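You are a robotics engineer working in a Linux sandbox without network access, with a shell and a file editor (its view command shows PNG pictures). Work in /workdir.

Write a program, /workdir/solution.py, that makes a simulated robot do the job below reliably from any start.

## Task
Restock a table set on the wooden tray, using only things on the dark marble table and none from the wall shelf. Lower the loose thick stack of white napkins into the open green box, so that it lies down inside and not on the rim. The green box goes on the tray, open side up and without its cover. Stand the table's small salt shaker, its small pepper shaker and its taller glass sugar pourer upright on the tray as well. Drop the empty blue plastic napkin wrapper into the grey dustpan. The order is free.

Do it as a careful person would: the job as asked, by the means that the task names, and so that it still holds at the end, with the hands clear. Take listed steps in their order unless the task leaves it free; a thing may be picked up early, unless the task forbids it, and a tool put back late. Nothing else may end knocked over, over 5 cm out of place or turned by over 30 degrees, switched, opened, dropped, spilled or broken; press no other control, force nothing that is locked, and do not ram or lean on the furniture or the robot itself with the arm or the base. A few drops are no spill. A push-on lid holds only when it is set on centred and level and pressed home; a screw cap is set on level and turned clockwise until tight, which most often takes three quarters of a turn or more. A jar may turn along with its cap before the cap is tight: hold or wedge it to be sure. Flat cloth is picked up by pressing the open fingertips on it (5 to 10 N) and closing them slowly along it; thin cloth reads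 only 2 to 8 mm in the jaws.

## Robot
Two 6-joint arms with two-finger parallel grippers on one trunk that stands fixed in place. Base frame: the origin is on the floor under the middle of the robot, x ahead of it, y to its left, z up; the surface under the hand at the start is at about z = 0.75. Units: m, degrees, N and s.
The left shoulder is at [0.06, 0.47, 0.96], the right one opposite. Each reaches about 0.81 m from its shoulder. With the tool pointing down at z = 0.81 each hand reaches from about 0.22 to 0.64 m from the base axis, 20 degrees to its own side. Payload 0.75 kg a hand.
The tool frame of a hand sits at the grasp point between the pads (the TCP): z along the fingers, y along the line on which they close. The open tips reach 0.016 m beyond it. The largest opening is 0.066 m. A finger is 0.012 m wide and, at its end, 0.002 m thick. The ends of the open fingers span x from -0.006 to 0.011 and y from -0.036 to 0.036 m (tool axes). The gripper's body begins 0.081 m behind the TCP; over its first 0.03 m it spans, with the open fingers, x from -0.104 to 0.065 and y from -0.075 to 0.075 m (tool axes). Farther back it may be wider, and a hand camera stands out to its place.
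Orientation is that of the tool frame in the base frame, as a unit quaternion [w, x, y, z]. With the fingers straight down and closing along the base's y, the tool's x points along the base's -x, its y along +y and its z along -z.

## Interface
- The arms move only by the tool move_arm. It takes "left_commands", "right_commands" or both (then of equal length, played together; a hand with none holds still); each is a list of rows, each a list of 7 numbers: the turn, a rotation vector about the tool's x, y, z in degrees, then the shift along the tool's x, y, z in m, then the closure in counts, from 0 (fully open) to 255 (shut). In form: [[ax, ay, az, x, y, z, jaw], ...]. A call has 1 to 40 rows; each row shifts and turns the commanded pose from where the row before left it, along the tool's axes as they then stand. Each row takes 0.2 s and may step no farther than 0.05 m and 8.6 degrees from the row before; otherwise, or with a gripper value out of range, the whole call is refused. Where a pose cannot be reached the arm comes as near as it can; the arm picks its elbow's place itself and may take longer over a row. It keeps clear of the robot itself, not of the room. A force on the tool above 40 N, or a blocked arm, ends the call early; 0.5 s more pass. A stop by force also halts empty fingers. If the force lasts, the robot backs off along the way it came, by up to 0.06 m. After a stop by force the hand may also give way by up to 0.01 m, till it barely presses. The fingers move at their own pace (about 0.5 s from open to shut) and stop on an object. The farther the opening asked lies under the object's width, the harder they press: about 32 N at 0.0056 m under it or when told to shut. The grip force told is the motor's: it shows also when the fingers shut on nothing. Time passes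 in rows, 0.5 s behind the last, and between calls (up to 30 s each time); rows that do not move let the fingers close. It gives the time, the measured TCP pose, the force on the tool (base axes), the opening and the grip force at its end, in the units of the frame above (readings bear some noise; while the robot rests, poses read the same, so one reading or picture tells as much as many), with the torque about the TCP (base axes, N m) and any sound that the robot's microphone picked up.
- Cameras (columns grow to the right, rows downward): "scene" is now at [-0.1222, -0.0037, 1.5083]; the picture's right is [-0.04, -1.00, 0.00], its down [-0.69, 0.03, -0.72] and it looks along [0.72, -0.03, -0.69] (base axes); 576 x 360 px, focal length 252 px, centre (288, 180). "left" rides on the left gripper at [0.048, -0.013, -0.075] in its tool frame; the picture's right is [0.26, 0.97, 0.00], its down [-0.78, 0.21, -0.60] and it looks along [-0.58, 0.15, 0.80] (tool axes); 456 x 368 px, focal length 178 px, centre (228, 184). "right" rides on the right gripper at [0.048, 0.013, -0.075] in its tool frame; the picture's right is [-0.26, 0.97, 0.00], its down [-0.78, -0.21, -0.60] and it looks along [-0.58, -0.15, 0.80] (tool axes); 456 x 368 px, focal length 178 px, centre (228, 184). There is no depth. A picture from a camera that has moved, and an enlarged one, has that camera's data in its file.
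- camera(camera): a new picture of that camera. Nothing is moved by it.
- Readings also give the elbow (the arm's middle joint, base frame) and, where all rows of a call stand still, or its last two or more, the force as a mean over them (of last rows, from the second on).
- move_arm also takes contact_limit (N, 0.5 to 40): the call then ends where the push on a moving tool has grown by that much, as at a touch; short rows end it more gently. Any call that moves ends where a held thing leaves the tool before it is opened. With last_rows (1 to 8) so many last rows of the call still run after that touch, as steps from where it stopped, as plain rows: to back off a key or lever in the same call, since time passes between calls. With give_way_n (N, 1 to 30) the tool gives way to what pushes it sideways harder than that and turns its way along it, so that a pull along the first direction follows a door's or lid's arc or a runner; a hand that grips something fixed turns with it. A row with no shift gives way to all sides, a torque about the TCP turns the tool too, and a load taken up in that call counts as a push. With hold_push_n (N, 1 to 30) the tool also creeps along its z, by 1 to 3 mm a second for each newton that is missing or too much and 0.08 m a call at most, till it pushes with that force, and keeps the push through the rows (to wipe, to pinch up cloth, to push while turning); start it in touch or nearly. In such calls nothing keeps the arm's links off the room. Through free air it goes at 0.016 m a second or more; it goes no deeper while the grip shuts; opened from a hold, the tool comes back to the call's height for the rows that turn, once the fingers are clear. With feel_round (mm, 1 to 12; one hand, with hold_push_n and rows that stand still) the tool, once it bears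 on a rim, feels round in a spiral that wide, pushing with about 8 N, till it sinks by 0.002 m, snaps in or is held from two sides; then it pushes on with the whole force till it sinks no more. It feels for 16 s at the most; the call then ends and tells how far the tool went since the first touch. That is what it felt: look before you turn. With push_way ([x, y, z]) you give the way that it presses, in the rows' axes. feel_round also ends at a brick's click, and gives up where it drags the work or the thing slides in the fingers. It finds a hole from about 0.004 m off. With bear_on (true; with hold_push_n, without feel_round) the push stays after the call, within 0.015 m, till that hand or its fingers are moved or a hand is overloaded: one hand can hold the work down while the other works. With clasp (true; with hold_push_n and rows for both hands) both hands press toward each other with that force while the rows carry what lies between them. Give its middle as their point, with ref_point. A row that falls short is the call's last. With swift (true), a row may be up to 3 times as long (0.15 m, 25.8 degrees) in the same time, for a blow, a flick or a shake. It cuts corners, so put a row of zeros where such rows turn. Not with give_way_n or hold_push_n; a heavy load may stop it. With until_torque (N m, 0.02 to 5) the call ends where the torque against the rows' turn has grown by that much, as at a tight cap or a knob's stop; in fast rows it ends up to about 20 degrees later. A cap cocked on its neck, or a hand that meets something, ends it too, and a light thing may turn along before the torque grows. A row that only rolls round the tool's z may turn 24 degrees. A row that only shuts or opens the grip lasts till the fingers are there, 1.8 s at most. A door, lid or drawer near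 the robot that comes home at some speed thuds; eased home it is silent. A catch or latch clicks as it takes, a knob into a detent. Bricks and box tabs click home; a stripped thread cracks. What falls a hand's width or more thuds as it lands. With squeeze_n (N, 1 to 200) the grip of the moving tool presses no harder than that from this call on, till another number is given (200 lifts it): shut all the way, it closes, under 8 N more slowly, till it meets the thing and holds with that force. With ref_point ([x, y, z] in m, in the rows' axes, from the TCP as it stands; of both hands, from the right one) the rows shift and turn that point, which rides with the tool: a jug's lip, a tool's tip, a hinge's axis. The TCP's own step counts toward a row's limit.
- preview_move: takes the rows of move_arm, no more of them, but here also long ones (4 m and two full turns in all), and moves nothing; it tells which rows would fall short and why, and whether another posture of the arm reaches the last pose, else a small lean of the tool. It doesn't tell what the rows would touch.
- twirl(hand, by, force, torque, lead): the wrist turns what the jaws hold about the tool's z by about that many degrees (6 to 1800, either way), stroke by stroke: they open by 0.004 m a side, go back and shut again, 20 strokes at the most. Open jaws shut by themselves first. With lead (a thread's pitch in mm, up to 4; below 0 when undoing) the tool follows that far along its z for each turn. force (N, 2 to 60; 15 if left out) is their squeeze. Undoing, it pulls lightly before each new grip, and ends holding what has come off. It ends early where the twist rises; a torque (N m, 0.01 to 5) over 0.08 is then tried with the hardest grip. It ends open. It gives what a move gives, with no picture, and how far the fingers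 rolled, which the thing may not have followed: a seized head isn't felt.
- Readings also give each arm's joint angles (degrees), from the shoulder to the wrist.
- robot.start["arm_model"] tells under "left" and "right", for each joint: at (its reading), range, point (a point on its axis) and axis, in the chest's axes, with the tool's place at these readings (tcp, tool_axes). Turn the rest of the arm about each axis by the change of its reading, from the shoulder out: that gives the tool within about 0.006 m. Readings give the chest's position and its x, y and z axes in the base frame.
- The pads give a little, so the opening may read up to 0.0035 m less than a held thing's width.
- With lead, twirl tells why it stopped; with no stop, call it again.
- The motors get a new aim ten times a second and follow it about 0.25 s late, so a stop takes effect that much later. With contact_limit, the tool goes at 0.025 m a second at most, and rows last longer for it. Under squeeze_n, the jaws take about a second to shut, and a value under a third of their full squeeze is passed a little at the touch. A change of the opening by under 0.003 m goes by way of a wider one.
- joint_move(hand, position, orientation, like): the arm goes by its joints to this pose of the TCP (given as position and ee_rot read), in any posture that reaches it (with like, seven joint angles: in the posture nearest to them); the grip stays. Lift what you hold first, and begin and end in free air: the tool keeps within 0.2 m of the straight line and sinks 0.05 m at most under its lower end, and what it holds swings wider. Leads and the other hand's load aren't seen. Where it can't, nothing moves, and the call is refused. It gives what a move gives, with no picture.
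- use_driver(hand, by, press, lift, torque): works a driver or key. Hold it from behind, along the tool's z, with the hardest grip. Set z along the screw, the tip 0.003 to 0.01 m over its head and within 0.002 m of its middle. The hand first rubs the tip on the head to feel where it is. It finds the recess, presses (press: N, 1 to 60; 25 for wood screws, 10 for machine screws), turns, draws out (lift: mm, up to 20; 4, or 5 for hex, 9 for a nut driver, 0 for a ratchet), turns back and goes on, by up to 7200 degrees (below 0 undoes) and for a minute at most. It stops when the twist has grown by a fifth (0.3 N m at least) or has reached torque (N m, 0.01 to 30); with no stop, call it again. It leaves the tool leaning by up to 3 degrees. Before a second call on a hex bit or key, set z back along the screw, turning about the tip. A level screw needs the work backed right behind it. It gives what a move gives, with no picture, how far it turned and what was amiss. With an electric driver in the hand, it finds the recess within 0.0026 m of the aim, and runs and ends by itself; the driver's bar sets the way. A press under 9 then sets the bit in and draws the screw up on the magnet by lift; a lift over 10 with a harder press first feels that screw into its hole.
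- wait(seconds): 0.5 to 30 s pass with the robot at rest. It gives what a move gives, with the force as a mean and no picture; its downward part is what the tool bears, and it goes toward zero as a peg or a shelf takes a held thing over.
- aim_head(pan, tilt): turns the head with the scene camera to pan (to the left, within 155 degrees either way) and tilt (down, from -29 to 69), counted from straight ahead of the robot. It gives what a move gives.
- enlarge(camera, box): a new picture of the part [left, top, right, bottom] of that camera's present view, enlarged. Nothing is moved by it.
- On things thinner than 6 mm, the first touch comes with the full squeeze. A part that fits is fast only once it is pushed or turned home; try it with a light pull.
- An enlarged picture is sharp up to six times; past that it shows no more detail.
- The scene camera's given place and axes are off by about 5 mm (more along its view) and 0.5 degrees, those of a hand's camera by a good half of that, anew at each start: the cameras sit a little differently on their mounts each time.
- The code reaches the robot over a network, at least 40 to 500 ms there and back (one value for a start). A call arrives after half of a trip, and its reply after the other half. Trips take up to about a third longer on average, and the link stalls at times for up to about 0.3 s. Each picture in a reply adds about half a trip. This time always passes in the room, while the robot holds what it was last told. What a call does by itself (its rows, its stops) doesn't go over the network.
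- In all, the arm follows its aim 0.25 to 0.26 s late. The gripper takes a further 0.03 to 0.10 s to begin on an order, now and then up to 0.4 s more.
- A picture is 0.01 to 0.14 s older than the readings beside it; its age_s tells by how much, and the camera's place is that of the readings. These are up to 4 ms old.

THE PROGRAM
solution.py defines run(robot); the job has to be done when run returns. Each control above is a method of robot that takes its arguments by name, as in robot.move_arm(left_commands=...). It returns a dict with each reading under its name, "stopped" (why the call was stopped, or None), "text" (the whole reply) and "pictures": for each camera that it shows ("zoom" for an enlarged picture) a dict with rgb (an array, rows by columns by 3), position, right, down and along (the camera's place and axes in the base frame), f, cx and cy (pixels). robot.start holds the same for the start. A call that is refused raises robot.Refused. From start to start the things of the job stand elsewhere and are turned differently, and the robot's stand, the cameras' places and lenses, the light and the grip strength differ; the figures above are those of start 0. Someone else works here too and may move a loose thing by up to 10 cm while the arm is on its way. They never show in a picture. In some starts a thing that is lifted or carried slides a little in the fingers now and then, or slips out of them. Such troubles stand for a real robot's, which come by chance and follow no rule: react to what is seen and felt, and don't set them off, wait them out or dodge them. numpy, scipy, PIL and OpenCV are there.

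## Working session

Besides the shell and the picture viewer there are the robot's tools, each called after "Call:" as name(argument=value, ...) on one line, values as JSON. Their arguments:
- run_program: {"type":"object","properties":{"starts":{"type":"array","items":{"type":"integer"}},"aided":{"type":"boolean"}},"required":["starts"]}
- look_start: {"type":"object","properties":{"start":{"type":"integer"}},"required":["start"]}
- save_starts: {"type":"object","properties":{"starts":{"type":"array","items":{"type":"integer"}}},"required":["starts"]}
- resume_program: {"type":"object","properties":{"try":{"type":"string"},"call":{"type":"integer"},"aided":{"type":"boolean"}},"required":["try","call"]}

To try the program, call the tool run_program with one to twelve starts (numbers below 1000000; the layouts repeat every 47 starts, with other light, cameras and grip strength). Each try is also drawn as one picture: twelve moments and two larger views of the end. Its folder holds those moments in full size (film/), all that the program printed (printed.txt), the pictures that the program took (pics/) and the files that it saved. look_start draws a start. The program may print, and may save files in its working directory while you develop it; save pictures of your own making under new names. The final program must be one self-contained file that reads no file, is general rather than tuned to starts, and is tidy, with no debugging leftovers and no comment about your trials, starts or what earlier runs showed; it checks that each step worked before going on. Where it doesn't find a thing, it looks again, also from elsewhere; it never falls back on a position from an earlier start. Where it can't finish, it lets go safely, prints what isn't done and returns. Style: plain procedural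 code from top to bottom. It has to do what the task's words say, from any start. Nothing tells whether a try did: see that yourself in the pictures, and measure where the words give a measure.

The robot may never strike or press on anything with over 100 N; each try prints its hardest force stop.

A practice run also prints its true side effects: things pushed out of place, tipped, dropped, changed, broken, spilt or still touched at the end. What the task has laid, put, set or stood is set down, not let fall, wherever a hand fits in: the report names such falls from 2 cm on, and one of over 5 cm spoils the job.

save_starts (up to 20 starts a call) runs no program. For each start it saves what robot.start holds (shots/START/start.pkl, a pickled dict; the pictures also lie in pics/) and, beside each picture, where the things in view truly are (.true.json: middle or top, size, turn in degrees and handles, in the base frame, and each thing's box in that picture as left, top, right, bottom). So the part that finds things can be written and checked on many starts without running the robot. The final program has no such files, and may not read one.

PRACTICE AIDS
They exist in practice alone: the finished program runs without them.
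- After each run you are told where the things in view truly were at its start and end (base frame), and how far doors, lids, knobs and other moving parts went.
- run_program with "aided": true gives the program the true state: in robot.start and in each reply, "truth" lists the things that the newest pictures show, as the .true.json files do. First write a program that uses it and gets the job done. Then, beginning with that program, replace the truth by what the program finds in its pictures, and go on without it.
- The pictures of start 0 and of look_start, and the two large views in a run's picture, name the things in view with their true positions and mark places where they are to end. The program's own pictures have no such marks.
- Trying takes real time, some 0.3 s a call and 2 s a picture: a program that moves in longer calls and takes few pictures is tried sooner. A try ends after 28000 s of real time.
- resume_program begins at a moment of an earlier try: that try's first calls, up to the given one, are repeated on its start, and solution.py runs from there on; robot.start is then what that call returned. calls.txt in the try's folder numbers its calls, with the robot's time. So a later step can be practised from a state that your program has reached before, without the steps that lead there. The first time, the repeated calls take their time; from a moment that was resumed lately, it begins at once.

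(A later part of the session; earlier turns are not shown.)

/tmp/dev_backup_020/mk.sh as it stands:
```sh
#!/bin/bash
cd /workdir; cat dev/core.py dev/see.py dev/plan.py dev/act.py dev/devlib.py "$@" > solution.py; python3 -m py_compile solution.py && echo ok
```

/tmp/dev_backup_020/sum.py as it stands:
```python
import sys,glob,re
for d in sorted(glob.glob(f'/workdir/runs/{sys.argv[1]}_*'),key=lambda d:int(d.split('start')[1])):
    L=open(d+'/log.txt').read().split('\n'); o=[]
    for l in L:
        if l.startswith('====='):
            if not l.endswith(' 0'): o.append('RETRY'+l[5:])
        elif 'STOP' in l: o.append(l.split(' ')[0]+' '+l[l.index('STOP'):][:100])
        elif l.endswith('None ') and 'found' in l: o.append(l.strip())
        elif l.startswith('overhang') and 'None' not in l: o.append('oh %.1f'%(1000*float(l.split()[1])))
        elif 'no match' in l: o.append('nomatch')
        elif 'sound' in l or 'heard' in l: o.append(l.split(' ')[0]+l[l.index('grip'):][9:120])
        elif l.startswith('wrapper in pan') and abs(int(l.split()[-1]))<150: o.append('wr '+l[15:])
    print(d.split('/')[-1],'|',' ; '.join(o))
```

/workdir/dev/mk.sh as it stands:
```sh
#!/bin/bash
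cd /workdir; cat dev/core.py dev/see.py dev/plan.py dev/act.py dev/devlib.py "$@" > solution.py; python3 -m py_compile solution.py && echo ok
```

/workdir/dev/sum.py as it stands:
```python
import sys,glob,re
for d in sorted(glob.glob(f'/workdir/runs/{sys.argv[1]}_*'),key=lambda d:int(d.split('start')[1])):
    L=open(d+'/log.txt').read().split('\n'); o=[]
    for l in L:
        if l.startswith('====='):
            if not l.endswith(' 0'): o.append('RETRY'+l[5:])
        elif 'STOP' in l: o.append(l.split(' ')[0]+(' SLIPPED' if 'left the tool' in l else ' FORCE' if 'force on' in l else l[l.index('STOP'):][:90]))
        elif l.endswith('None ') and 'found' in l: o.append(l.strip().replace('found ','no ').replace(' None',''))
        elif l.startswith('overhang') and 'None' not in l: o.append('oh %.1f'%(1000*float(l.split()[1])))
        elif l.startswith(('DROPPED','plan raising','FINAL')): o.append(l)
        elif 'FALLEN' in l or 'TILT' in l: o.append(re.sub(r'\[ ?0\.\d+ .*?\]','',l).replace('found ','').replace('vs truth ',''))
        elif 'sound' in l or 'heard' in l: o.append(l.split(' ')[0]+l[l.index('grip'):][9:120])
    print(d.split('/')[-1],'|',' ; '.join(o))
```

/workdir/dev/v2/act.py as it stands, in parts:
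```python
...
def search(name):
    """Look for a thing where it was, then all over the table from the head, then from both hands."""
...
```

Call:
run_program(starts=[2000,2001,2002,2003,2004,2005,2006,2007,2008,2009,2010,2011])

```text
start 2000: the program ran to its end; ended at 254 s after 183 calls; force stops 0; side effects: none; picture: runs/050_start2000/film.png
truly, at the start (base frame, m): napkin stack middle [0.37, 0.23, 0.767]; spare napkin box top [0.274, 0.097, 0.753], turned 71.0 degrees; spare napkin box middle [0.274, 0.097, 0.78], turned 71.0 degrees; tray top [0.544, -0.086, 0.759], turned -95.0 degrees; salt shaker middle [0.298, -0.11, 0.794], turned -104.0 degrees; pepper shaker middle [0.336, -0.241, 0.794], turned 46.0 degrees; sugar pourer middle [0.438, -0.341, 0.817], turned 140.0 degrees; napkin wrapper middle [0.533, 0.471, 0.763]; dustpan top [0.6, 0.24, 0.755], turned 0.0 degrees; wooden tray middle [0.544, -0.086, 0.781], turned -95.0 degrees; dustpan middle [0.562, 0.24, 0.782], turned 0.0 degrees
truly, at the end (base frame, m): napkin stack middle [0.511, -0.003, 0.778]; spare napkin box top [0.513, -0.001, 0.762], turned -8.0 degrees; spare napkin box middle [0.513, -0.001, 0.789], turned -8.0 degrees; tray top [0.544, -0.086, 0.759], turned -95.0 degrees; salt shaker middle [0.581, -0.201, 0.803], turned -43.0 degrees; pepper shaker middle [0.477, -0.173, 0.803], turned 76.0 degrees; sugar pourer middle [0.586, -0.108, 0.826], turned -155.0 degrees; napkin wrapper middle [0.609, 0.236, 0.766]; dustpan top [0.6, 0.24, 0.755], turned 0.0 degrees; standing paper napkin middle [0.599, -0.44, 0.84], its own corners [[0.598, -0.408, 0.79], [0.603, -0.472, 0.79], [0.605, -0.482, 0.888], [0.592, -0.398, 0.888]], 8% lying open
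All done.

start 2001: the program ran to its end; ended at 484 s after 243 calls; force stops 0; side effects: none; picture: runs/050_start2001/film.png
truly, at the start (base frame, m): napkin stack middle [0.42, 0.23, 0.767]; spare napkin box top [0.339, 0.097, 0.753], turned -1.0 degrees; spare napkin box middle [0.339, 0.097, 0.78], turned -1.0 degrees; tray top [0.643, -0.093, 0.759], turned 94.0 degrees; salt shaker middle [0.298, -0.094, 0.794], turned -61.0 degrees; pepper shaker middle [0.314, -0.265, 0.794], turned -61.0 degrees; sugar pourer middle [0.428, -0.298, 0.817], turned 85.0 degrees; napkin wrapper middle [0.583, 0.471, 0.763]; dustpan top [0.65, 0.24, 0.755], turned 0.0 degrees
truly, at the end (base frame, m): napkin stack middle [0.589, -0.014, 0.778]; spare napkin box top [0.587, -0.012, 0.762], turned -89.0 degrees; spare napkin box middle [0.587, -0.012, 0.789], turned -89.0 degrees; tray top [0.638, -0.092, 0.759], turned 95.0 degrees; salt shaker middle [0.624, -0.131, 0.803], turned -168.0 degrees; pepper shaker middle [0.585, -0.21, 0.803], turned -103.0 degrees; sugar pourer middle [0.69, -0.202, 0.826], turned 38.0 degrees; napkin wrapper middle [0.66, 0.23, 0.768]; dustpan top [0.65, 0.24, 0.755], turned 0.0 degrees
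All done.

start 2002: the program ran to its end; ended at 273 s after 180 calls; force stops 0; side effects: none; picture: runs/050_start2002/film.png
truly, at the start (base frame, m): napkin stack middle [0.37, 0.23, 0.767]; spare napkin box top [0.263, 0.039, 0.753], turned -93.0 degrees; spare napkin box middle [0.263, 0.039, 0.78], turned -93.0 degrees; tray top [0.56, -0.09, 0.759], turned -90.0 degrees; salt shaker middle [0.373, -0.083, 0.794], turned 137.0 degrees; pepper shaker middle [0.321, -0.236, 0.794], turned 159.0 degrees; sugar pourer middle [0.406, -0.437, 0.817], turned 140.0 degrees; napkin wrapper middle [0.533, 0.471, 0.763]; dustpan top [0.623, 0.259, 0.755], turned -2.0 degrees; wooden tray middle [0.56, -0.09, 0.781], turned -90.0 degrees; dustpan middle [0.585, 0.26, 0.782], turned -2.0 degrees; standing paper napkin middle [0.599, -0.44, 0.84], its own corners [[0.598, -0.408, 0.79], [0.603, -0.472, 0.79], [0.605, -0.482, 0.888], [0.592, -0.398, 0.888]], 8% lying open
truly, at the end (base frame, m): napkin stack middle [0.536, -0.014, 0.778]; spare napkin box top [0.534, -0.011, 0.762], turned 179.0 degrees; spare napkin box middle [0.534, -0.011, 0.789], turned 179.0 degrees; tray top [0.56, -0.09, 0.759], turned -90.0 degrees; salt shaker middle [0.565, -0.13, 0.803], turned 151.0 degrees; pepper shaker middle [0.496, -0.204, 0.803], turned -167.0 degrees; sugar pourer middle [0.632, -0.204, 0.826], turned -141.0 degrees; napkin wrapper middle [0.633, 0.254, 0.77]; dustpan top [0.623, 0.259, 0.755], turned -2.0 degrees; standing paper napkin middle [0.599, -0.44, 0.84], its own corners [[0.598, -0.408, 0.79], [0.603, -0.472, 0.79], [0.605, -0.482, 0.888], [0.592, -0.398, 0.888]], 8% lying open
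All done.

start 2003: the program ran to its end; ended at 306 s after 190 calls; force stops 0; side effects: none; picture: runs/050_start2003/film.png
truly, at the start (base frame, m): napkin stack middle [0.32, 0.23, 0.767]; spare napkin box top [0.251, 0.032, 0.753], turned -167.0 degrees; spare napkin box middle [0.251, 0.032, 0.78], turned -167.0 degrees; tray top [0.51, -0.09, 0.759], turned -90.0 degrees; salt shaker middle [0.306, -0.214, 0.794], turned -161.0 degrees; pepper shaker middle [0.229, -0.265, 0.794], turned -91.0 degrees; sugar pourer middle [0.274, -0.404, 0.817], turned -162.0 degrees; napkin wrapper middle [0.483, 0.471, 0.763]; dustpan top [0.55, 0.24, 0.755], turned 0.0 degrees; standing paper napkin middle [0.549, -0.44, 0.84], its own corners [[0.548, -0.408, 0.79], [0.553, -0.472, 0.79], [0.555, -0.482, 0.888], [0.542, -0.398, 0.888]], 8% lying open; full napkin box middle [0.55, -0.44, 0.785], turned -82.0 degrees; full napkin box base middle [0.55, -0.44, 0.757], turned -82.0 degrees; dustpan middle [0.512, 0.24, 0.782], turned 0.0 degrees; wooden tray middle [0.51, -0.09, 0.781], turned -90.0 degrees; open paper napkin middle [0.54, -0.68, 0.751], its own corners [[0.443, -0.568, 0.75], [0.428, -0.777, 0.75], [0.637, -0.792, 0.75], [0.652, -0.583, 0.75]], 100% lying open
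truly, at the end (base frame, m): napkin stack middle [0.472, -0.001, 0.778]; spare napkin box top [0.469, 0.002, 0.762], turned 89.0 degrees; spare napkin box middle [0.469, 0.002, 0.789], turned 89.0 degrees; tray top [0.51, -0.09, 0.759], turned -90.0 degrees; salt shaker middle [0.532, -0.201, 0.803], turned -118.0 degrees; pepper shaker middle [0.447, -0.163, 0.803], turned -74.0 degrees; sugar pourer middle [0.553, -0.109, 0.826], turned 126.0 degrees; napkin wrapper middle [0.563, 0.249, 0.767]; dustpan top [0.55, 0.24, 0.755], turned 0.0 degrees; standing paper napkin middle [0.549, -0.44, 0.84], its own corners [[0.548, -0.408, 0.79], [0.553, -0.472, 0.79], [0.555, -0.482, 0.888], [0.542, -0.398, 0.888]], 8% lying open; full napkin box middle [0.55, -0.44, 0.785], turned -82.0 degrees
All done.

start 2004: the program ran to its end; ended at 298 s after 187 calls; force stops 0; side effects: none; picture: runs/050_start2004/film.png
truly, at the start (base frame, m): napkin stack middle [0.42, 0.23, 0.767]; spare napkin box top [0.399, -0.012, 0.753], turned 100.0 degrees; spare napkin box middle [0.399, -0.012, 0.78], turned 100.0 degrees; tray top [0.644, -0.106, 0.759], turned 87.0 degrees; salt shaker middle [0.294, -0.165, 0.794], turned -40.0 degrees; pepper shaker middle [0.409, -0.122, 0.794], turned 25.0 degrees; sugar pourer middle [0.454, -0.358, 0.817], turned -20.0 degrees; napkin wrapper middle [0.583, 0.471, 0.763]; dustpan top [0.649, 0.257, 0.755], turned 4.0 degrees; wooden tray middle [0.644, -0.106, 0.781], turned 87.0 degrees; dustpan middle [0.611, 0.254, 0.782], turned 4.0 degrees
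truly, at the end (base frame, m): napkin stack middle [0.603, -0.021, 0.778]; spare napkin box middle [0.601, -0.023, 0.789], turned 86.0 degrees; tray top [0.644, -0.106, 0.759], turned 87.0 degrees; salt shaker middle [0.626, -0.143, 0.803], turned -153.0 degrees; pepper shaker middle [0.578, -0.218, 0.803], turned -8.0 degrees; sugar pourer middle [0.681, -0.223, 0.826], turned -90.0 degrees; napkin wrapper middle [0.662, 0.249, 0.769]; dustpan top [0.649, 0.257, 0.755], turned 4.0 degrees
All done.

start 2005: the program ran to its end; ended at 256 s after 181 calls; force stops 0; side effects: none; picture: runs/050_start2005/film.png
truly, at the start (base frame, m): napkin stack middle [0.42, 0.23, 0.767]; spare napkin box top [0.387, -0.035, 0.753], turned 27.0 degrees; spare napkin box middle [0.387, -0.035, 0.78], turned 27.0 degrees; tray top [0.61, -0.09, 0.759], turned -90.0 degrees; salt shaker middle [0.286, -0.156, 0.794], turned 94.0 degrees; pepper shaker middle [0.357, -0.21, 0.794], turned 66.0 degrees; sugar pourer middle [0.471, -0.37, 0.817], turned 149.0 degrees; napkin wrapper middle [0.583, 0.471, 0.763]; dustpan top [0.65, 0.24, 0.755], turned 0.0 degrees; wooden tray middle [0.61, -0.09, 0.781], turned -90.0 degrees; dustpan middle [0.612, 0.24, 0.782], turned 0.0 degrees
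truly, at the end (base frame, m): napkin stack middle [0.569, 0.001, 0.778]; spare napkin box top [0.567, 0.004, 0.762], turned -2.0 degrees; spare napkin box middle [0.567, 0.004, 0.789], turned -2.0 degrees; tray top [0.61, -0.09, 0.759], turned -90.0 degrees; salt shaker middle [0.572, -0.124, 0.803], turned 119.0 degrees; pepper shaker middle [0.547, -0.204, 0.803], turned 39.0 degrees; sugar pourer middle [0.651, -0.199, 0.826], turned 85.0 degrees; napkin wrapper middle [0.657, 0.232, 0.77]; dustpan top [0.65, 0.24, 0.755], turned 0.0 degrees
All done.

start 2006: the program ran to its end; ended at 325 s after 224 calls; force stops 0; side effects: none; picture: runs/050_start2006/film.png
truly, at the start (base frame, m): napkin stack middle [0.42, 0.23, 0.767]; spare napkin box top [0.383, 0.024, 0.753], turned 22.0 degrees; spare napkin box middle [0.383, 0.024, 0.78], turned 22.0 degrees; tray top [0.61, -0.09, 0.759], turned -90.0 degrees; salt shaker middle [0.305, -0.093, 0.794], turned 125.0 degrees; pepper shaker middle [0.274, -0.28, 0.794], turned 119.0 degrees; sugar pourer middle [0.418, -0.363, 0.817], turned 80.0 degrees; napkin wrapper middle [0.583, 0.471, 0.763]; dustpan top [0.658, 0.252, 0.755], turned -180.0 degrees; wooden tray middle [0.61, -0.09, 0.781], turned -90.0 degrees; dustpan middle [0.696, 0.252, 0.782], turned -180.0 degrees
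truly, at the end (base frame, m): napkin stack middle [0.567, -0.019, 0.778]; spare napkin box top [0.568, -0.016, 0.762], turned -1.0 degrees; spare napkin box middle [0.568, -0.016, 0.789], turned -1.0 degrees; tray top [0.61, -0.09, 0.759], turned -90.0 degrees; salt shaker middle [0.593, -0.13, 0.803], turned 25.0 degrees; pepper shaker middle [0.549, -0.205, 0.803], turned 150.0 degrees; sugar pourer middle [0.655, -0.204, 0.826], turned -5.0 degrees; napkin wrapper middle [0.663, 0.232, 0.766]; dustpan top [0.658, 0.252, 0.755], turned -180.0 degrees
All done.

start 2007: the program ran to its end; ended at 265 s after 180 calls; force stops 0; side effects: none; picture: runs/050_start2007/film.png
truly, at the start (base frame, m): napkin stack middle [0.37, 0.28, 0.767]; spare napkin box top [0.264, 0.087, 0.753], turned -12.0 degrees; spare napkin box middle [0.264, 0.087, 0.78], turned -12.0 degrees; tray top [0.576, -0.053, 0.759], turned -100.0 degrees; salt shaker middle [0.282, -0.039, 0.794], turned -40.0 degrees; pepper shaker middle [0.281, -0.141, 0.794], turned -51.0 degrees; sugar pourer middle [0.269, -0.284, 0.817], turned 119.0 degrees; napkin wrapper middle [0.533, 0.521, 0.763]; dustpan top [0.6, 0.29, 0.755], turned 0.0 degrees; wooden tray middle [0.576, -0.053, 0.781], turned -100.0 degrees
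truly, at the end (base frame, m): napkin stack middle [0.56, 0.01, 0.778]; spare napkin box top [0.562, 0.012, 0.762], turned 95.0 degrees; spare napkin box middle [0.562, 0.012, 0.789], turned 95.0 degrees; salt shaker middle [0.621, -0.175, 0.803], turned -91.0 degrees; pepper shaker middle [0.495, -0.155, 0.803], turned -26.0 degrees; sugar pourer middle [0.589, -0.095, 0.826], turned 39.0 degrees; napkin wrapper middle [0.615, 0.284, 0.766]; dustpan top [0.6, 0.29, 0.755], turned 0.0 degrees
All done.

start 2008: the program ran to its end; ended at 267 s after 192 calls; force stops 0; side effects: none; picture: runs/050_start2008/film.png
truly, at the start (base frame, m): napkin stack middle [0.42, 0.23, 0.767]; spare napkin box top [0.387, -0.013, 0.753], turned 88.0 degrees; spare napkin box middle [0.387, -0.013, 0.78], turned 88.0 degrees; tray top [0.61, -0.09, 0.759], turned -90.0 degrees; salt shaker middle [0.322, -0.131, 0.794], turned -1.0 degrees; pepper shaker middle [0.39, -0.175, 0.794], turned 141.0 degrees; sugar pourer middle [0.488, -0.439, 0.817], turned 141.0 degrees; napkin wrapper middle [0.583, 0.471, 0.763]; dustpan top [0.65, 0.24, 0.755], turned 0.0 degrees; wooden tray middle [0.61, -0.09, 0.781], turned -90.0 degrees
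truly, at the end (base frame, m): napkin stack middle [0.569, 0.002, 0.778]; spare napkin box top [0.568, 0.005, 0.762], turned 89.0 degrees; spare napkin box middle [0.568, 0.005, 0.789], turned 89.0 degrees; tray top [0.61, -0.09, 0.759], turned -90.0 degrees; salt shaker middle [0.588, -0.126, 0.803], turned -7.0 degrees; pepper shaker middle [0.547, -0.202, 0.803], turned 129.0 degrees; sugar pourer middle [0.652, -0.203, 0.826], turned 115.0 degrees; napkin wrapper middle [0.655, 0.228, 0.769]; dustpan top [0.65, 0.24, 0.755], turned 0.0 degrees
All done.

start 2009: the program ran to its end; ended at 260 s after 178 calls; force stops 0; side effects: none; picture: runs/050_start2009/film.png
truly, at the start (base frame, m): napkin stack middle [0.42, 0.23, 0.767]; spare napkin box top [0.309, 0.086, 0.753], turned 115.0 degrees; spare napkin box middle [0.309, 0.086, 0.78], turned 115.0 degrees; tray top [0.604, -0.091, 0.759], turned -91.0 degrees; salt shaker middle [0.345, -0.08, 0.794], turned 167.0 degrees; pepper shaker middle [0.284, -0.195, 0.794], turned 161.0 degrees; sugar pourer middle [0.354, -0.281, 0.817], turned 172.0 degrees; napkin wrapper middle [0.583, 0.471, 0.763]; dustpan top [0.65, 0.24, 0.755], turned 0.0 degrees; wooden tray middle [0.604, -0.091, 0.781], turned -91.0 degrees; dustpan middle [0.612, 0.24, 0.782], turned 0.0 degrees
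truly, at the end (base frame, m): napkin stack middle [0.582, -0.016, 0.778]; spare napkin box top [0.582, -0.016, 0.762], turned 74.0 degrees; spare napkin box middle [0.582, -0.016, 0.789], turned 74.0 degrees; tray top [0.604, -0.091, 0.759], turned -91.0 degrees; salt shaker middle [0.607, -0.127, 0.803], turned 175.0 degrees; pepper shaker middle [0.54, -0.203, 0.803], turned -146.0 degrees; sugar pourer middle [0.667, -0.206, 0.826], turned 102.0 degrees; napkin wrapper middle [0.656, 0.231, 0.768]; dustpan top [0.65, 0.24, 0.755], turned 0.0 degrees
All done.

start 2010: the program ran to its end; ended at 451 s after 253 calls; force stops 0; side effects: none; picture: runs/050_start2010/film.png
truly, at the start (base frame, m): napkin stack middle [0.42, 0.23, 0.767]; spare napkin box top [0.334, 0.06, 0.753], turned -54.0 degrees; spare napkin box middle [0.334, 0.06, 0.78], turned -54.0 degrees; tray top [0.592, -0.096, 0.759], turned 95.0 degrees; salt shaker middle [0.384, -0.07, 0.794], turned 1.0 degrees; pepper shaker middle [0.481, -0.352, 0.794], turned -49.0 degrees; sugar pourer middle [0.321, -0.256, 0.817], turned 49.0 degrees; napkin wrapper middle [0.583, 0.471, 0.763]; dustpan top [0.65, 0.24, 0.755], turned 0.0 degrees; dustpan middle [0.612, 0.24, 0.782], turned 0.0 degrees; wooden tray middle [0.592, -0.096, 0.781], turned 95.0 degrees
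truly, at the end (base frame, m): napkin stack middle [0.559, -0.023, 0.778]; spare napkin box top [0.558, -0.019, 0.762], turned -86.0 degrees; spare napkin box middle [0.558, -0.019, 0.789], turned -86.0 degrees; tray top [0.592, -0.096, 0.759], turned 95.0 degrees; salt shaker middle [0.598, -0.132, 0.803], turned -95.0 degrees; pepper shaker middle [0.538, -0.213, 0.803], turned -74.0 degrees; sugar pourer middle [0.669, -0.2, 0.826], turned -48.0 degrees; napkin wrapper middle [0.664, 0.23, 0.768]; dustpan top [0.65, 0.24, 0.755], turned 0.0 degrees
All done.

start 2011: the program ran to its end; ended at 429 s after 234 calls; force stops 0; side effects: none; picture: runs/050_start2011/film.png
truly, at the start (base frame, m): napkin stack middle [0.32, 0.23, 0.767]; spare napkin box top [0.255, 0.027, 0.753], turned -174.0 degrees; spare napkin box middle [0.255, 0.027, 0.78], turned -174.0 degrees; tray top [0.51, -0.09, 0.759], turned -90.0 degrees; salt shaker middle [0.265, -0.131, 0.794], turned 59.0 degrees; pepper shaker middle [0.335, -0.131, 0.794], turned -145.0 degrees; sugar pourer middle [0.318, -0.319, 0.817], turned -113.0 degrees; napkin wrapper middle [0.483, 0.471, 0.763]; dustpan top [0.55, 0.24, 0.755], turned 0.0 degrees; dustpan middle [0.512, 0.24, 0.782], turned 0.0 degrees; wooden tray middle [0.51, -0.09, 0.781], turned -90.0 degrees
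truly, at the end (base frame, m): napkin stack middle [0.469, 0.0, 0.778]; spare napkin box top [0.466, 0.003, 0.762], turned 90.0 degrees; spare napkin box middle [0.466, 0.003, 0.789], turned 90.0 degrees; tray top [0.51, -0.09, 0.759], turned -90.0 degrees; salt shaker middle [0.556, -0.202, 0.803], turned 130.0 degrees; pepper shaker middle [0.447, -0.184, 0.803], turned -115.0 degrees; sugar pourer middle [0.556, -0.105, 0.826], turned -49.0 degrees; napkin wrapper middle [0.555, 0.239, 0.767]; dustpan top [0.55, 0.24, 0.755], turned 0.0 degrees; standing paper napkin middle [0.549, -0.44, 0.84], its own corners [[0.548, -0.408, 0.79], [0.553, -0.472, 0.79], [0.555, -0.482, 0.888], [0.542, -0.398, 0.888]], 8% lying open; full napkin box middle [0.55, -0.44, 0.785], turned -82.0 degrees
All done.
```

```bash
cd /workdir; ls runs/050_start2001 runs/050_start2001/film | head -40; head -c 600 runs/050_start2001/calls.txt; echo; for d in runs/050_*; do echo "$d $(grep -c . $d/calls.txt) $(grep -iE 'stop|left the tool|thud' $d/calls.txt | cut -c1-150 | head -5)"; done; python3 - <<'E'
from PIL import Image
im=Image.open('/workdir/runs/050_start2001/film.png'); print(im.size)
E
```

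```text
runs/050_start2001:
calls.txt
film
film.png
pics
printed.txt
solution.py

runs/050_start2001/film:
00_0s.png
01_33s.png
02_62s.png
03_84s.png
04_111s.png
05_142s.png
06_178s.png
07_216s.png
08_270s.png
09_321s.png
10_401s.png
11_484s.png
1 1.3 s aim_head
2 5.0 s move_arm
3 9.1 s move_arm
4 9.5 s camera
5 10.2 s enlarge
6 10.8 s enlarge
7 11.5 s enlarge
8 12.2 s enlarge
9 13.0 s enlarge
10 13.6 s enlarge
11 25.3 s move_arm
12 25.8 s camera
13 29.7 s move_arm
14 30.1 s camera
15 33.3 s move_arm
16 33.8 s camera
17 40.2 s move_arm
18 44.0 s move_arm
19 44.5 s camera
20 48.2 s move_arm
21 48.7 s camera
22 51.9 s move_arm
23 52.5 s camera
24 56.0 s enlarge
25 56.7 s enlarge
26 61.6 s move_arm
27 62.1 s camera
28 63.6 s enlarge
29 65.3 s move_arm
30 65.8 s camera
31 67.4 s enlarge
32 70.0 s move_arm
33 75.4 s move_arm
34 77.7 s move
runs/050_start2000 183 
runs/050_start2001 243 
runs/050_start2002 180 
runs/050_start2003 190 
runs/050_start2004 187 
runs/050_start2005 181 
runs/050_start2006 224 
runs/050_start2007 180 
runs/050_start2008 192 
runs/050_start2009 178 
runs/050_start2010 253 
runs/050_start2011 234 
(1280, 1000)
```

View /workdir/runs/050_start2001/film.png

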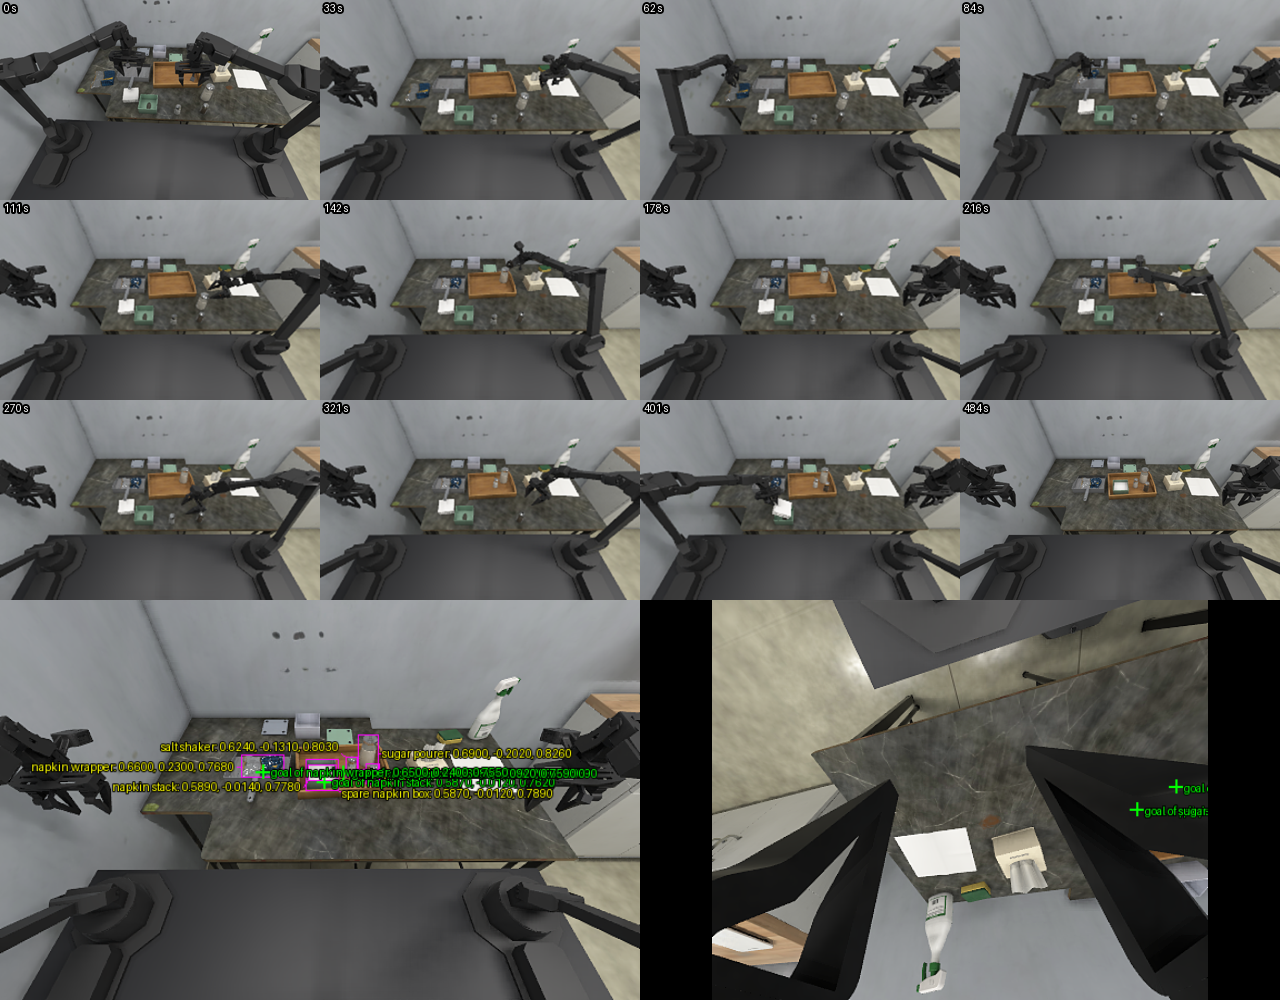

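```bash
cd /workdir; cat > dev/story.py <<'E'
import sys,glob,cv2,numpy as np,re,os
d=sys.argv[1]; lo,hi=int(sys.argv[2]),int(sys.argv[3]); kinds=sys.argv[4] if len(sys.argv)>4 else 'zoom|left|right'
fs=[f for f in sorted(glob.glob(d+'/pics/*.png')+glob.glob(d+'/pics/*.jpg')) if lo<=int(os.path.basename(f).split('_')[0])<=hi and re.search(kinds,os.path.basename(f))]
ims=[]
for f in fs[:48]:
    im=cv2.resize(cv2.imread(f),(224,150),interpolation=cv2.INTER_AREA); cv2.putText(im,os.path.basename(f)[:-4],(2,12),0,.45,(0,255,255)); ims.append(im)
while len(ims)%7: ims.append(ims[0]*0)
cv2.imwrite('/workdir/dev/g.png',np.vstack([np.hstack(ims[i:i+7]) for i in range(0,len(ims),7)])); print(len(fs))
E
ls runs/050_start2001/pics | grep -v json | tr '\n' ' ' | cut -c1-1500; for s in 2001 2006 2010 2011; do echo; echo $s; awk '{printf "%s", ($4=="move_arm"?"m":$4=="camera"?"c":$4=="enlarge"?"e":"?")}' runs/050_start$s/calls.txt; done
```

```text
000_left.png 000_right.png 000_scene.png 005_scene.png 006_zoom.png 007_zoom.png 008_zoom.png 009_zoom.png 010_zoom.png 011_zoom.png 014_right.png 016_right.png 019_right.png 023_left.png 026_left.png 028_left.png 029_zoom.png 031_zoom.png 034_left.png 035_zoom.png 037_left.png 038_zoom.png 044_left.png 045_zoom.png 054_zoom.png 055_zoom.png 056_zoom.png 057_zoom.png 061_right.png 065_right.png 072_right.png 074_zoom.png 080_right.png 081_zoom.png 082_right.png 083_right.png 084_zoom.png 086_zoom.png 088_right.png 092_right.png 100_zoom.png 102_right.png 103_zoom.png 107_scene.png 108_zoom.png 109_zoom.png 110_zoom.png 111_zoom.png 112_zoom.png 113_zoom.png 117_right.png 119_right.png 128_right.png 129_zoom.png 141_zoom.png 142_right.png 145_scene.png 146_zoom.png 147_zoom.png 148_zoom.png 149_zoom.png 150_zoom.png 151_zoom.png 155_right.png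 157_right.png 165_right.png 166_zoom.png 172_right.png 173_zoom.png 174_right.png 175_right.png 176_zoom.png 177_zoom.png 182_right.png 184_right.png 190_right.png 191_zoom.png 196_right.png 197_zoom.png 198_right.png 199_zoom.png 200_zoom.png 201_zoom.png 205_left.png 206_zoom.png 208_left.png 209_zoom.png 217_left.png 218_zoom.png 219_left.png 220_zoom.png 222_left.png 223_zoom.png 233_left.png 234_zoom.png 235_zoom.png 236_zoom.png 237_left.png 238_zoom.png 243_right.png 244_zoom.png 249_right.png 250_zoom.png 257_right.png 258_zoom.png 267_zoom.png 268_zoom.png 269_zoom.png 270_zoom.png 272_zoom.png 273_zoom.png 274_zoom.png 275_zoom.

2001
?mmceeeeeemcmcmcmmcmcmceemcemcemmmcemmmmmeeeemmcmmcmmmmmcemmmmcecceemcmmcmmmmmmecemmceeeeeemmcmcmmmmmmcemmmmmmmmmecmmceeeeeemmcmcmmmmmmcemmmmcecceemmmcmcmmmmcemmmmceceeemmcemcemmmmmmcecemcemmmmmmmmceeecemmmcemmmmcemmmmmcemmmmmmmmeeeeeeeeeeeeee
2006
?mmceeeeeemcmcmcmmcmcmceemcemmmmcemmmmmmeeceeeeeemcemcemmmcemmmmmeeeemcmceecmmceeeeeemmcmcmmmmmcemmmmcecceemmcmcmmmmmmmmmcemmmmcecceemcmcmmmmcemmmmceceeemmcemmcemmmmmmmcecemcemmmmmmmmmmceeecemmcemcemmmcemmmmmmmeeeeeeeeeeeeee
2010
?mmceeeeeemcmcmcmmcmcmceemmcemcemmmcemmmmmeeeemmcmcmmmmmmeemmceeeeeemmcmcmmmmmmeemmceeeeeemmcmcmmmmmcemmmmmcecceemcmcmmmmmcemmmmcecceemcmmcmmmmmmecmceeeeeemcmcmmmmcemmmmceceeemmcemcemmmmmmmcecemmcemmmmmmmmmmceeecemmmcemmcemmmmmmmcemmmmmmmmeeeeeeeeeeeeee
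2011
?mmceeeeeemcmcmcmmcmcmceemcemcemmmemmmmmeeeemmcmcmmmmmmeemeceeeeeeceeeeeemcmmmmmmmmmecemceeeeeemmcmmcmmmmmmmcemmmmcecceemcmmcmmmmmcemmmmmcecceemmcmcmmmmcemmmmceceeemmcemcemmmmmmcecemcemmmmmmceeecemmmcemmcemmmmmmmmcemmmmmeeeeeeeeeeeeee
```

```bash
cd /workdir; cat > dev/story2.py <<'E'
import sys,glob,cv2,numpy as np,os
# the middle tiles of each whole-table look after the first, per try
rows=[]
for d in sys.argv[1:]:
    d='runs/'+d; fs=sorted(glob.glob(d+'/pics/*.png')); ims=[]
    for i,f in enumerate(fs):
        if f.endswith('scene.png') and int(os.path.basename(f)[:3])>0:
            t=[cv2.imread(x) for x in fs[i+1:i+7]]
            im=np.vstack([np.hstack(t[:3]),np.hstack(t[3:])]); h,w=im.shape[:2]; im=cv2.resize(im[int(h*.2):,int(w*.15):int(w*.85)],(390,186),interpolation=cv2.INTER_AREA)
            cv2.putText(im,d.split('start')[1]+' '+os.path.basename(f)[:3],(2,14),0,.5,(0,255,255)); ims.append(im)
    ims=ims[:1]+ims[1:][-3:]
    while len(ims)<4: ims.append(ims[0]*0)
    rows.append(np.hstack(ims))
cv2.imwrite('/workdir/dev/g.png',np.vstack(rows))
E
python3 dev/story2.py 050_start2001 050_start2006 050_start2010 050_start2011
```

```text
(no output)
```

View /workdir/dev/g.png

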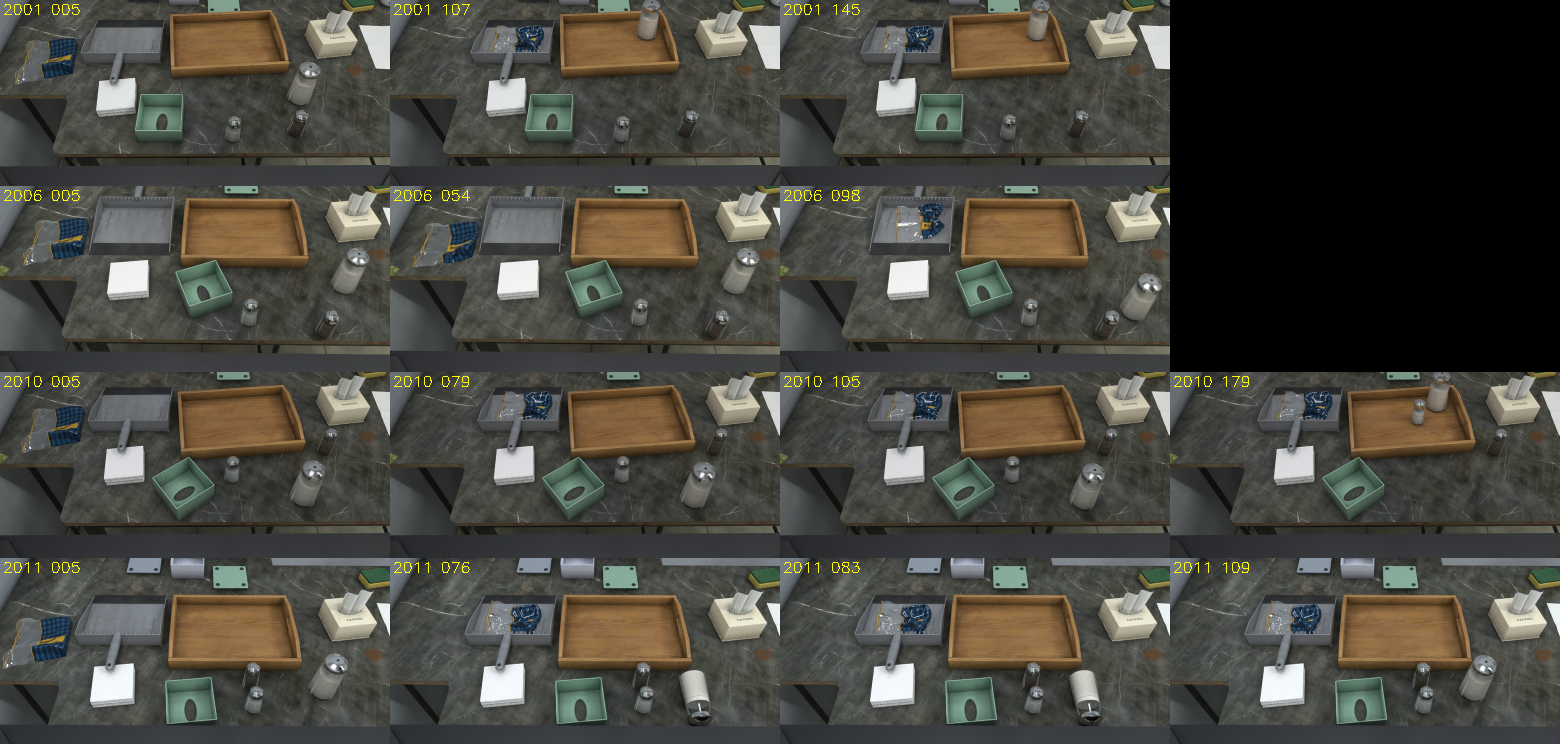

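```bash
cd /workdir; bash dev/mk.sh
```

```text
ok
```

Call:
run_program(starts=[2001,2010,2011,2006], aided=true)

```text
start 2001: the program ran to its end; ended at 394 s after 205 calls; force stops 0; side effects: none; picture: runs/051_start2001/film.png
truly, at the start (base frame, m): napkin stack middle [0.42, 0.23, 0.767]; spare napkin box top [0.339, 0.097, 0.753], turned -1.0 degrees; spare napkin box middle [0.339, 0.097, 0.78], turned -1.0 degrees; tray top [0.643, -0.093, 0.759], turned 94.0 degrees; salt shaker middle [0.298, -0.094, 0.794], turned -61.0 degrees; pepper shaker middle [0.314, -0.265, 0.794], turned -61.0 degrees; sugar pourer middle [0.428, -0.298, 0.817], turned 85.0 degrees; napkin wrapper middle [0.583, 0.471, 0.763]; dustpan top [0.65, 0.24, 0.755], turned 0.0 degrees
truly, at the end (base frame, m): napkin stack middle [0.588, -0.018, 0.778]; spare napkin box top [0.591, -0.016, 0.762], turned -88.0 degrees; spare napkin box middle [0.591, -0.016, 0.789], turned -88.0 degrees; tray top [0.643, -0.093, 0.759], turned 94.0 degrees; salt shaker middle [0.627, -0.13, 0.803], turned 153.0 degrees; pepper shaker middle [0.588, -0.212, 0.803], turned -108.0 degrees; sugar pourer middle [0.695, -0.204, 0.826], turned 106.0 degrees; napkin wrapper middle [0.667, 0.235, 0.768]; dustpan top [0.65, 0.24, 0.755], turned 0.0 degrees
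All done.

start 2010: the program ran to its end; ended at 337 s after 193 calls; force stops 0; side effects: none; picture: runs/051_start2010/film.png
truly, at the start (base frame, m): napkin stack middle [0.42, 0.23, 0.767]; spare napkin box top [0.334, 0.06, 0.753], turned -54.0 degrees; spare napkin box middle [0.334, 0.06, 0.78], turned -54.0 degrees; tray top [0.592, -0.096, 0.759], turned 95.0 degrees; salt shaker middle [0.384, -0.07, 0.794], turned 1.0 degrees; pepper shaker middle [0.481, -0.352, 0.794], turned -49.0 degrees; sugar pourer middle [0.321, -0.256, 0.817], turned 49.0 degrees; napkin wrapper middle [0.583, 0.471, 0.763]; dustpan top [0.65, 0.24, 0.755], turned 0.0 degrees; dustpan middle [0.612, 0.24, 0.782], turned 0.0 degrees; wooden tray middle [0.592, -0.096, 0.781], turned 95.0 degrees
truly, at the end (base frame, m): napkin stack middle [0.559, -0.024, 0.778]; spare napkin box top [0.556, -0.021, 0.762], turned -87.0 degrees; spare napkin box middle [0.556, -0.021, 0.789], turned -87.0 degrees; tray top [0.592, -0.096, 0.759], turned 95.0 degrees; salt shaker middle [0.599, -0.132, 0.803], turned -93.0 degrees; pepper shaker middle [0.539, -0.214, 0.803], turned -82.0 degrees; sugar pourer middle [0.667, -0.202, 0.826], turned -40.0 degrees; napkin wrapper middle [0.66, 0.225, 0.77]; dustpan top [0.65, 0.24, 0.755], turned 0.0 degrees
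All done.

start 2011: the program ran to its end; ended at 322 s after 190 calls; force stops 0; side effects: none; picture: runs/051_start2011/film.png
truly, at the start (base frame, m): napkin stack middle [0.32, 0.23, 0.767]; spare napkin box top [0.255, 0.027, 0.753], turned -174.0 degrees; spare napkin box middle [0.255, 0.027, 0.78], turned -174.0 degrees; tray top [0.51, -0.09, 0.759], turned -90.0 degrees; salt shaker middle [0.265, -0.131, 0.794], turned 59.0 degrees; pepper shaker middle [0.335, -0.131, 0.794], turned -145.0 degrees; sugar pourer middle [0.318, -0.319, 0.817], turned -113.0 degrees; napkin wrapper middle [0.483, 0.471, 0.763]; dustpan top [0.55, 0.24, 0.755], turned 0.0 degrees; dustpan middle [0.512, 0.24, 0.782], turned 0.0 degrees; wooden tray middle [0.51, -0.09, 0.781], turned -90.0 degrees
truly, at the end (base frame, m): napkin stack middle [0.469, -0.003, 0.778]; spare napkin box top [0.469, 0.0, 0.762], turned 90.0 degrees; spare napkin box middle [0.469, 0.0, 0.789], turned 90.0 degrees; tray top [0.51, -0.09, 0.759], turned -90.0 degrees; salt shaker middle [0.556, -0.204, 0.803], turned 133.0 degrees; pepper shaker middle [0.448, -0.184, 0.803], turned -113.0 degrees; sugar pourer middle [0.555, -0.108, 0.826], turned 177.0 degrees; napkin wrapper middle [0.552, 0.235, 0.768]; dustpan top [0.55, 0.24, 0.755], turned 0.0 degrees; standing paper napkin middle [0.549, -0.44, 0.84], its own corners [[0.548, -0.408, 0.79], [0.553, -0.472, 0.79], [0.555, -0.482, 0.888], [0.542, -0.398, 0.888]], 8% lying open; full napkin box middle [0.55, -0.44, 0.785], turned -82.0 degrees
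All done.

start 2006: the program ran to its end; ended at 275 s after 198 calls; force stops 0; side effects: none; picture: runs/051_start2006/film.png
truly, at the start (base frame, m): napkin stack middle [0.42, 0.23, 0.767]; spare napkin box top [0.383, 0.024, 0.753], turned 22.0 degrees; spare napkin box middle [0.383, 0.024, 0.78], turned 22.0 degrees; tray top [0.61, -0.09, 0.759], turned -90.0 degrees; salt shaker middle [0.305, -0.093, 0.794], turned 125.0 degrees; pepper shaker middle [0.274, -0.28, 0.794], turned 119.0 degrees; sugar pourer middle [0.418, -0.363, 0.817], turned 80.0 degrees; napkin wrapper middle [0.583, 0.471, 0.763]; dustpan top [0.658, 0.252, 0.755], turned -180.0 degrees; wooden tray middle [0.61, -0.09, 0.781], turned -90.0 degrees; dustpan middle [0.696, 0.252, 0.782], turned -180.0 degrees
truly, at the end (base frame, m): napkin stack middle [0.573, -0.022, 0.778]; spare napkin box top [0.57, -0.018, 0.762], turned -1.0 degrees; spare napkin box middle [0.57, -0.018, 0.789], turned -1.0 degrees; tray top [0.61, -0.09, 0.759], turned -90.0 degrees; salt shaker middle [0.595, -0.127, 0.803], turned 26.0 degrees; pepper shaker middle [0.549, -0.205, 0.803], turned 150.0 degrees; sugar pourer middle [0.657, -0.205, 0.826], turned 13.0 degrees; napkin wrapper middle [0.664, 0.245, 0.768]; dustpan top [0.658, 0.252, 0.755], turned -180.0 degrees
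All done.
```

```bash
cd /workdir; cp dev/solution_v2.py solution.py; python3 dev/sum.py 051
```

```text
051_start2001 | [48] no pourer hand ; RETRY pourer 1 ; oh -6.2 ; FINAL ; oh -5.3
051_start2006 | oh -6.9 ; FINAL ; oh -3.4
051_start2010 | oh -6.6 ; FINAL ; oh -5.0
051_start2011 | [133] no box head ; oh -6.6 ; FINAL ; oh -4.7
```

```bash
cd /workdir; sed -n '66,120p' runs/050_start2001/calls.txt | awk '{printf "%s:%s:%s ", $1,$2,substr($4,1,1)}'; echo; cat runs/050_start2001/pics/128_right.json | head -c 400; python3 - <<'E'
import cv2,numpy as np,glob,os
d='/workdir/runs/050_start2001/pics/'
ns=['088_right','092_right','100_zoom','102_right','117_right','119_right','128_right','129_zoom','141_zoom','142_right','165_right','166_zoom']
ims=[]
for n in ns:
    im=cv2.resize(cv2.imread(d+n+'.png'),(380,260),interpolation=cv2.INTER_AREA); cv2.putText(im,n,(2,14),0,.5,(0,255,255)); ims.append(im)
cv2.imwrite('/workdir/dev/g.png',np.vstack([np.hstack(ims[i:i+4]) for i in range(0,12,4)]))
E
```

```text
66:140.3:c 67:141.8:e 68:142.5:e 69:147.6:m 70:148.1:c 71:151.1:m 72:152.3:m 73:152.9:c 74:155.4:m 75:157.4:m 76:159.8:m 77:163.1:m 78:165.7:m 79:168.1:m 80:168.5:e 81:169.2:c 82:170.9:e 83:176.1:m 84:178.3:m 85:178.7:c 86:179.4:e 87:180.1:e 88:180.7:e 89:181.4:e 90:182.1:e 91:182.8:e 92:191.6:m 93:193.3:m 94:193.7:c 95:196.8:m 96:197.3:c 97:199.6:m 98:201.6:m 99:204.1:m 100:209.3:m 101:213.9:m 102:216.2:m 103:216.7:c 104:218.2:e 105:219.9:m 106:222.9:m 107:224.7:m 108:230.0:m 109:234.5:m 110:237.2:m 111:240.0:m 112:242.6:m 113:245.0:m 114:245.5:e 115:246.3:c 116:252.1:m 117:254.7:m 118:255.1:c 119:255.8:e 120:256.5:e 
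{"position": [0.5451, -0.1291, 0.902], "right": [0.2251, 0.9409, 0.2531], "down": [0.08, -0.2767, 0.9576], "along": [0.9711, -0.1953, -0.1375], "f": 177.5, "cx": 228.0, "cy": 184.0, "age_s": 0.044}
```

View /workdir/dev/g.png

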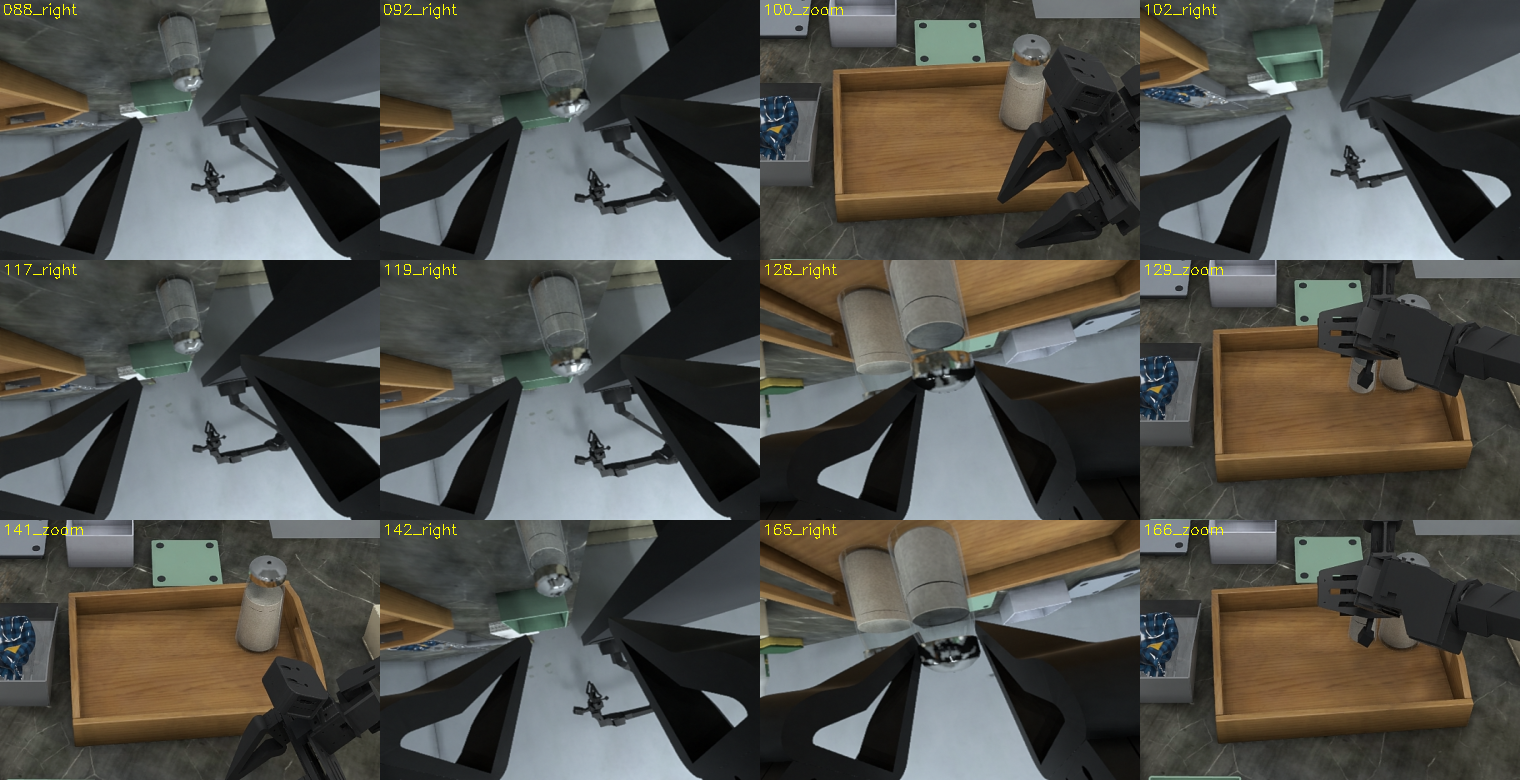

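```bash
cd /workdir; cat > solution.py <<'E'
def run(robot):
    s = robot.start
    print({k: s[k] for k in ("right_position", "right_contact_force", "right_opening", "stopped")})
    print([(t["name"], t.get("centre"), t.get("tilt")) for t in s.get("truth", []) if "salt" in t["name"] or "tray" in t["name"]])
    r = robot.camera(camera="right")
    print([(t["name"], t.get("centre"), t.get("tilt")) for t in r.get("truth", []) if "salt" in t["name"] or "tray" in t["name"]])
E
```

```text
(no output)
```

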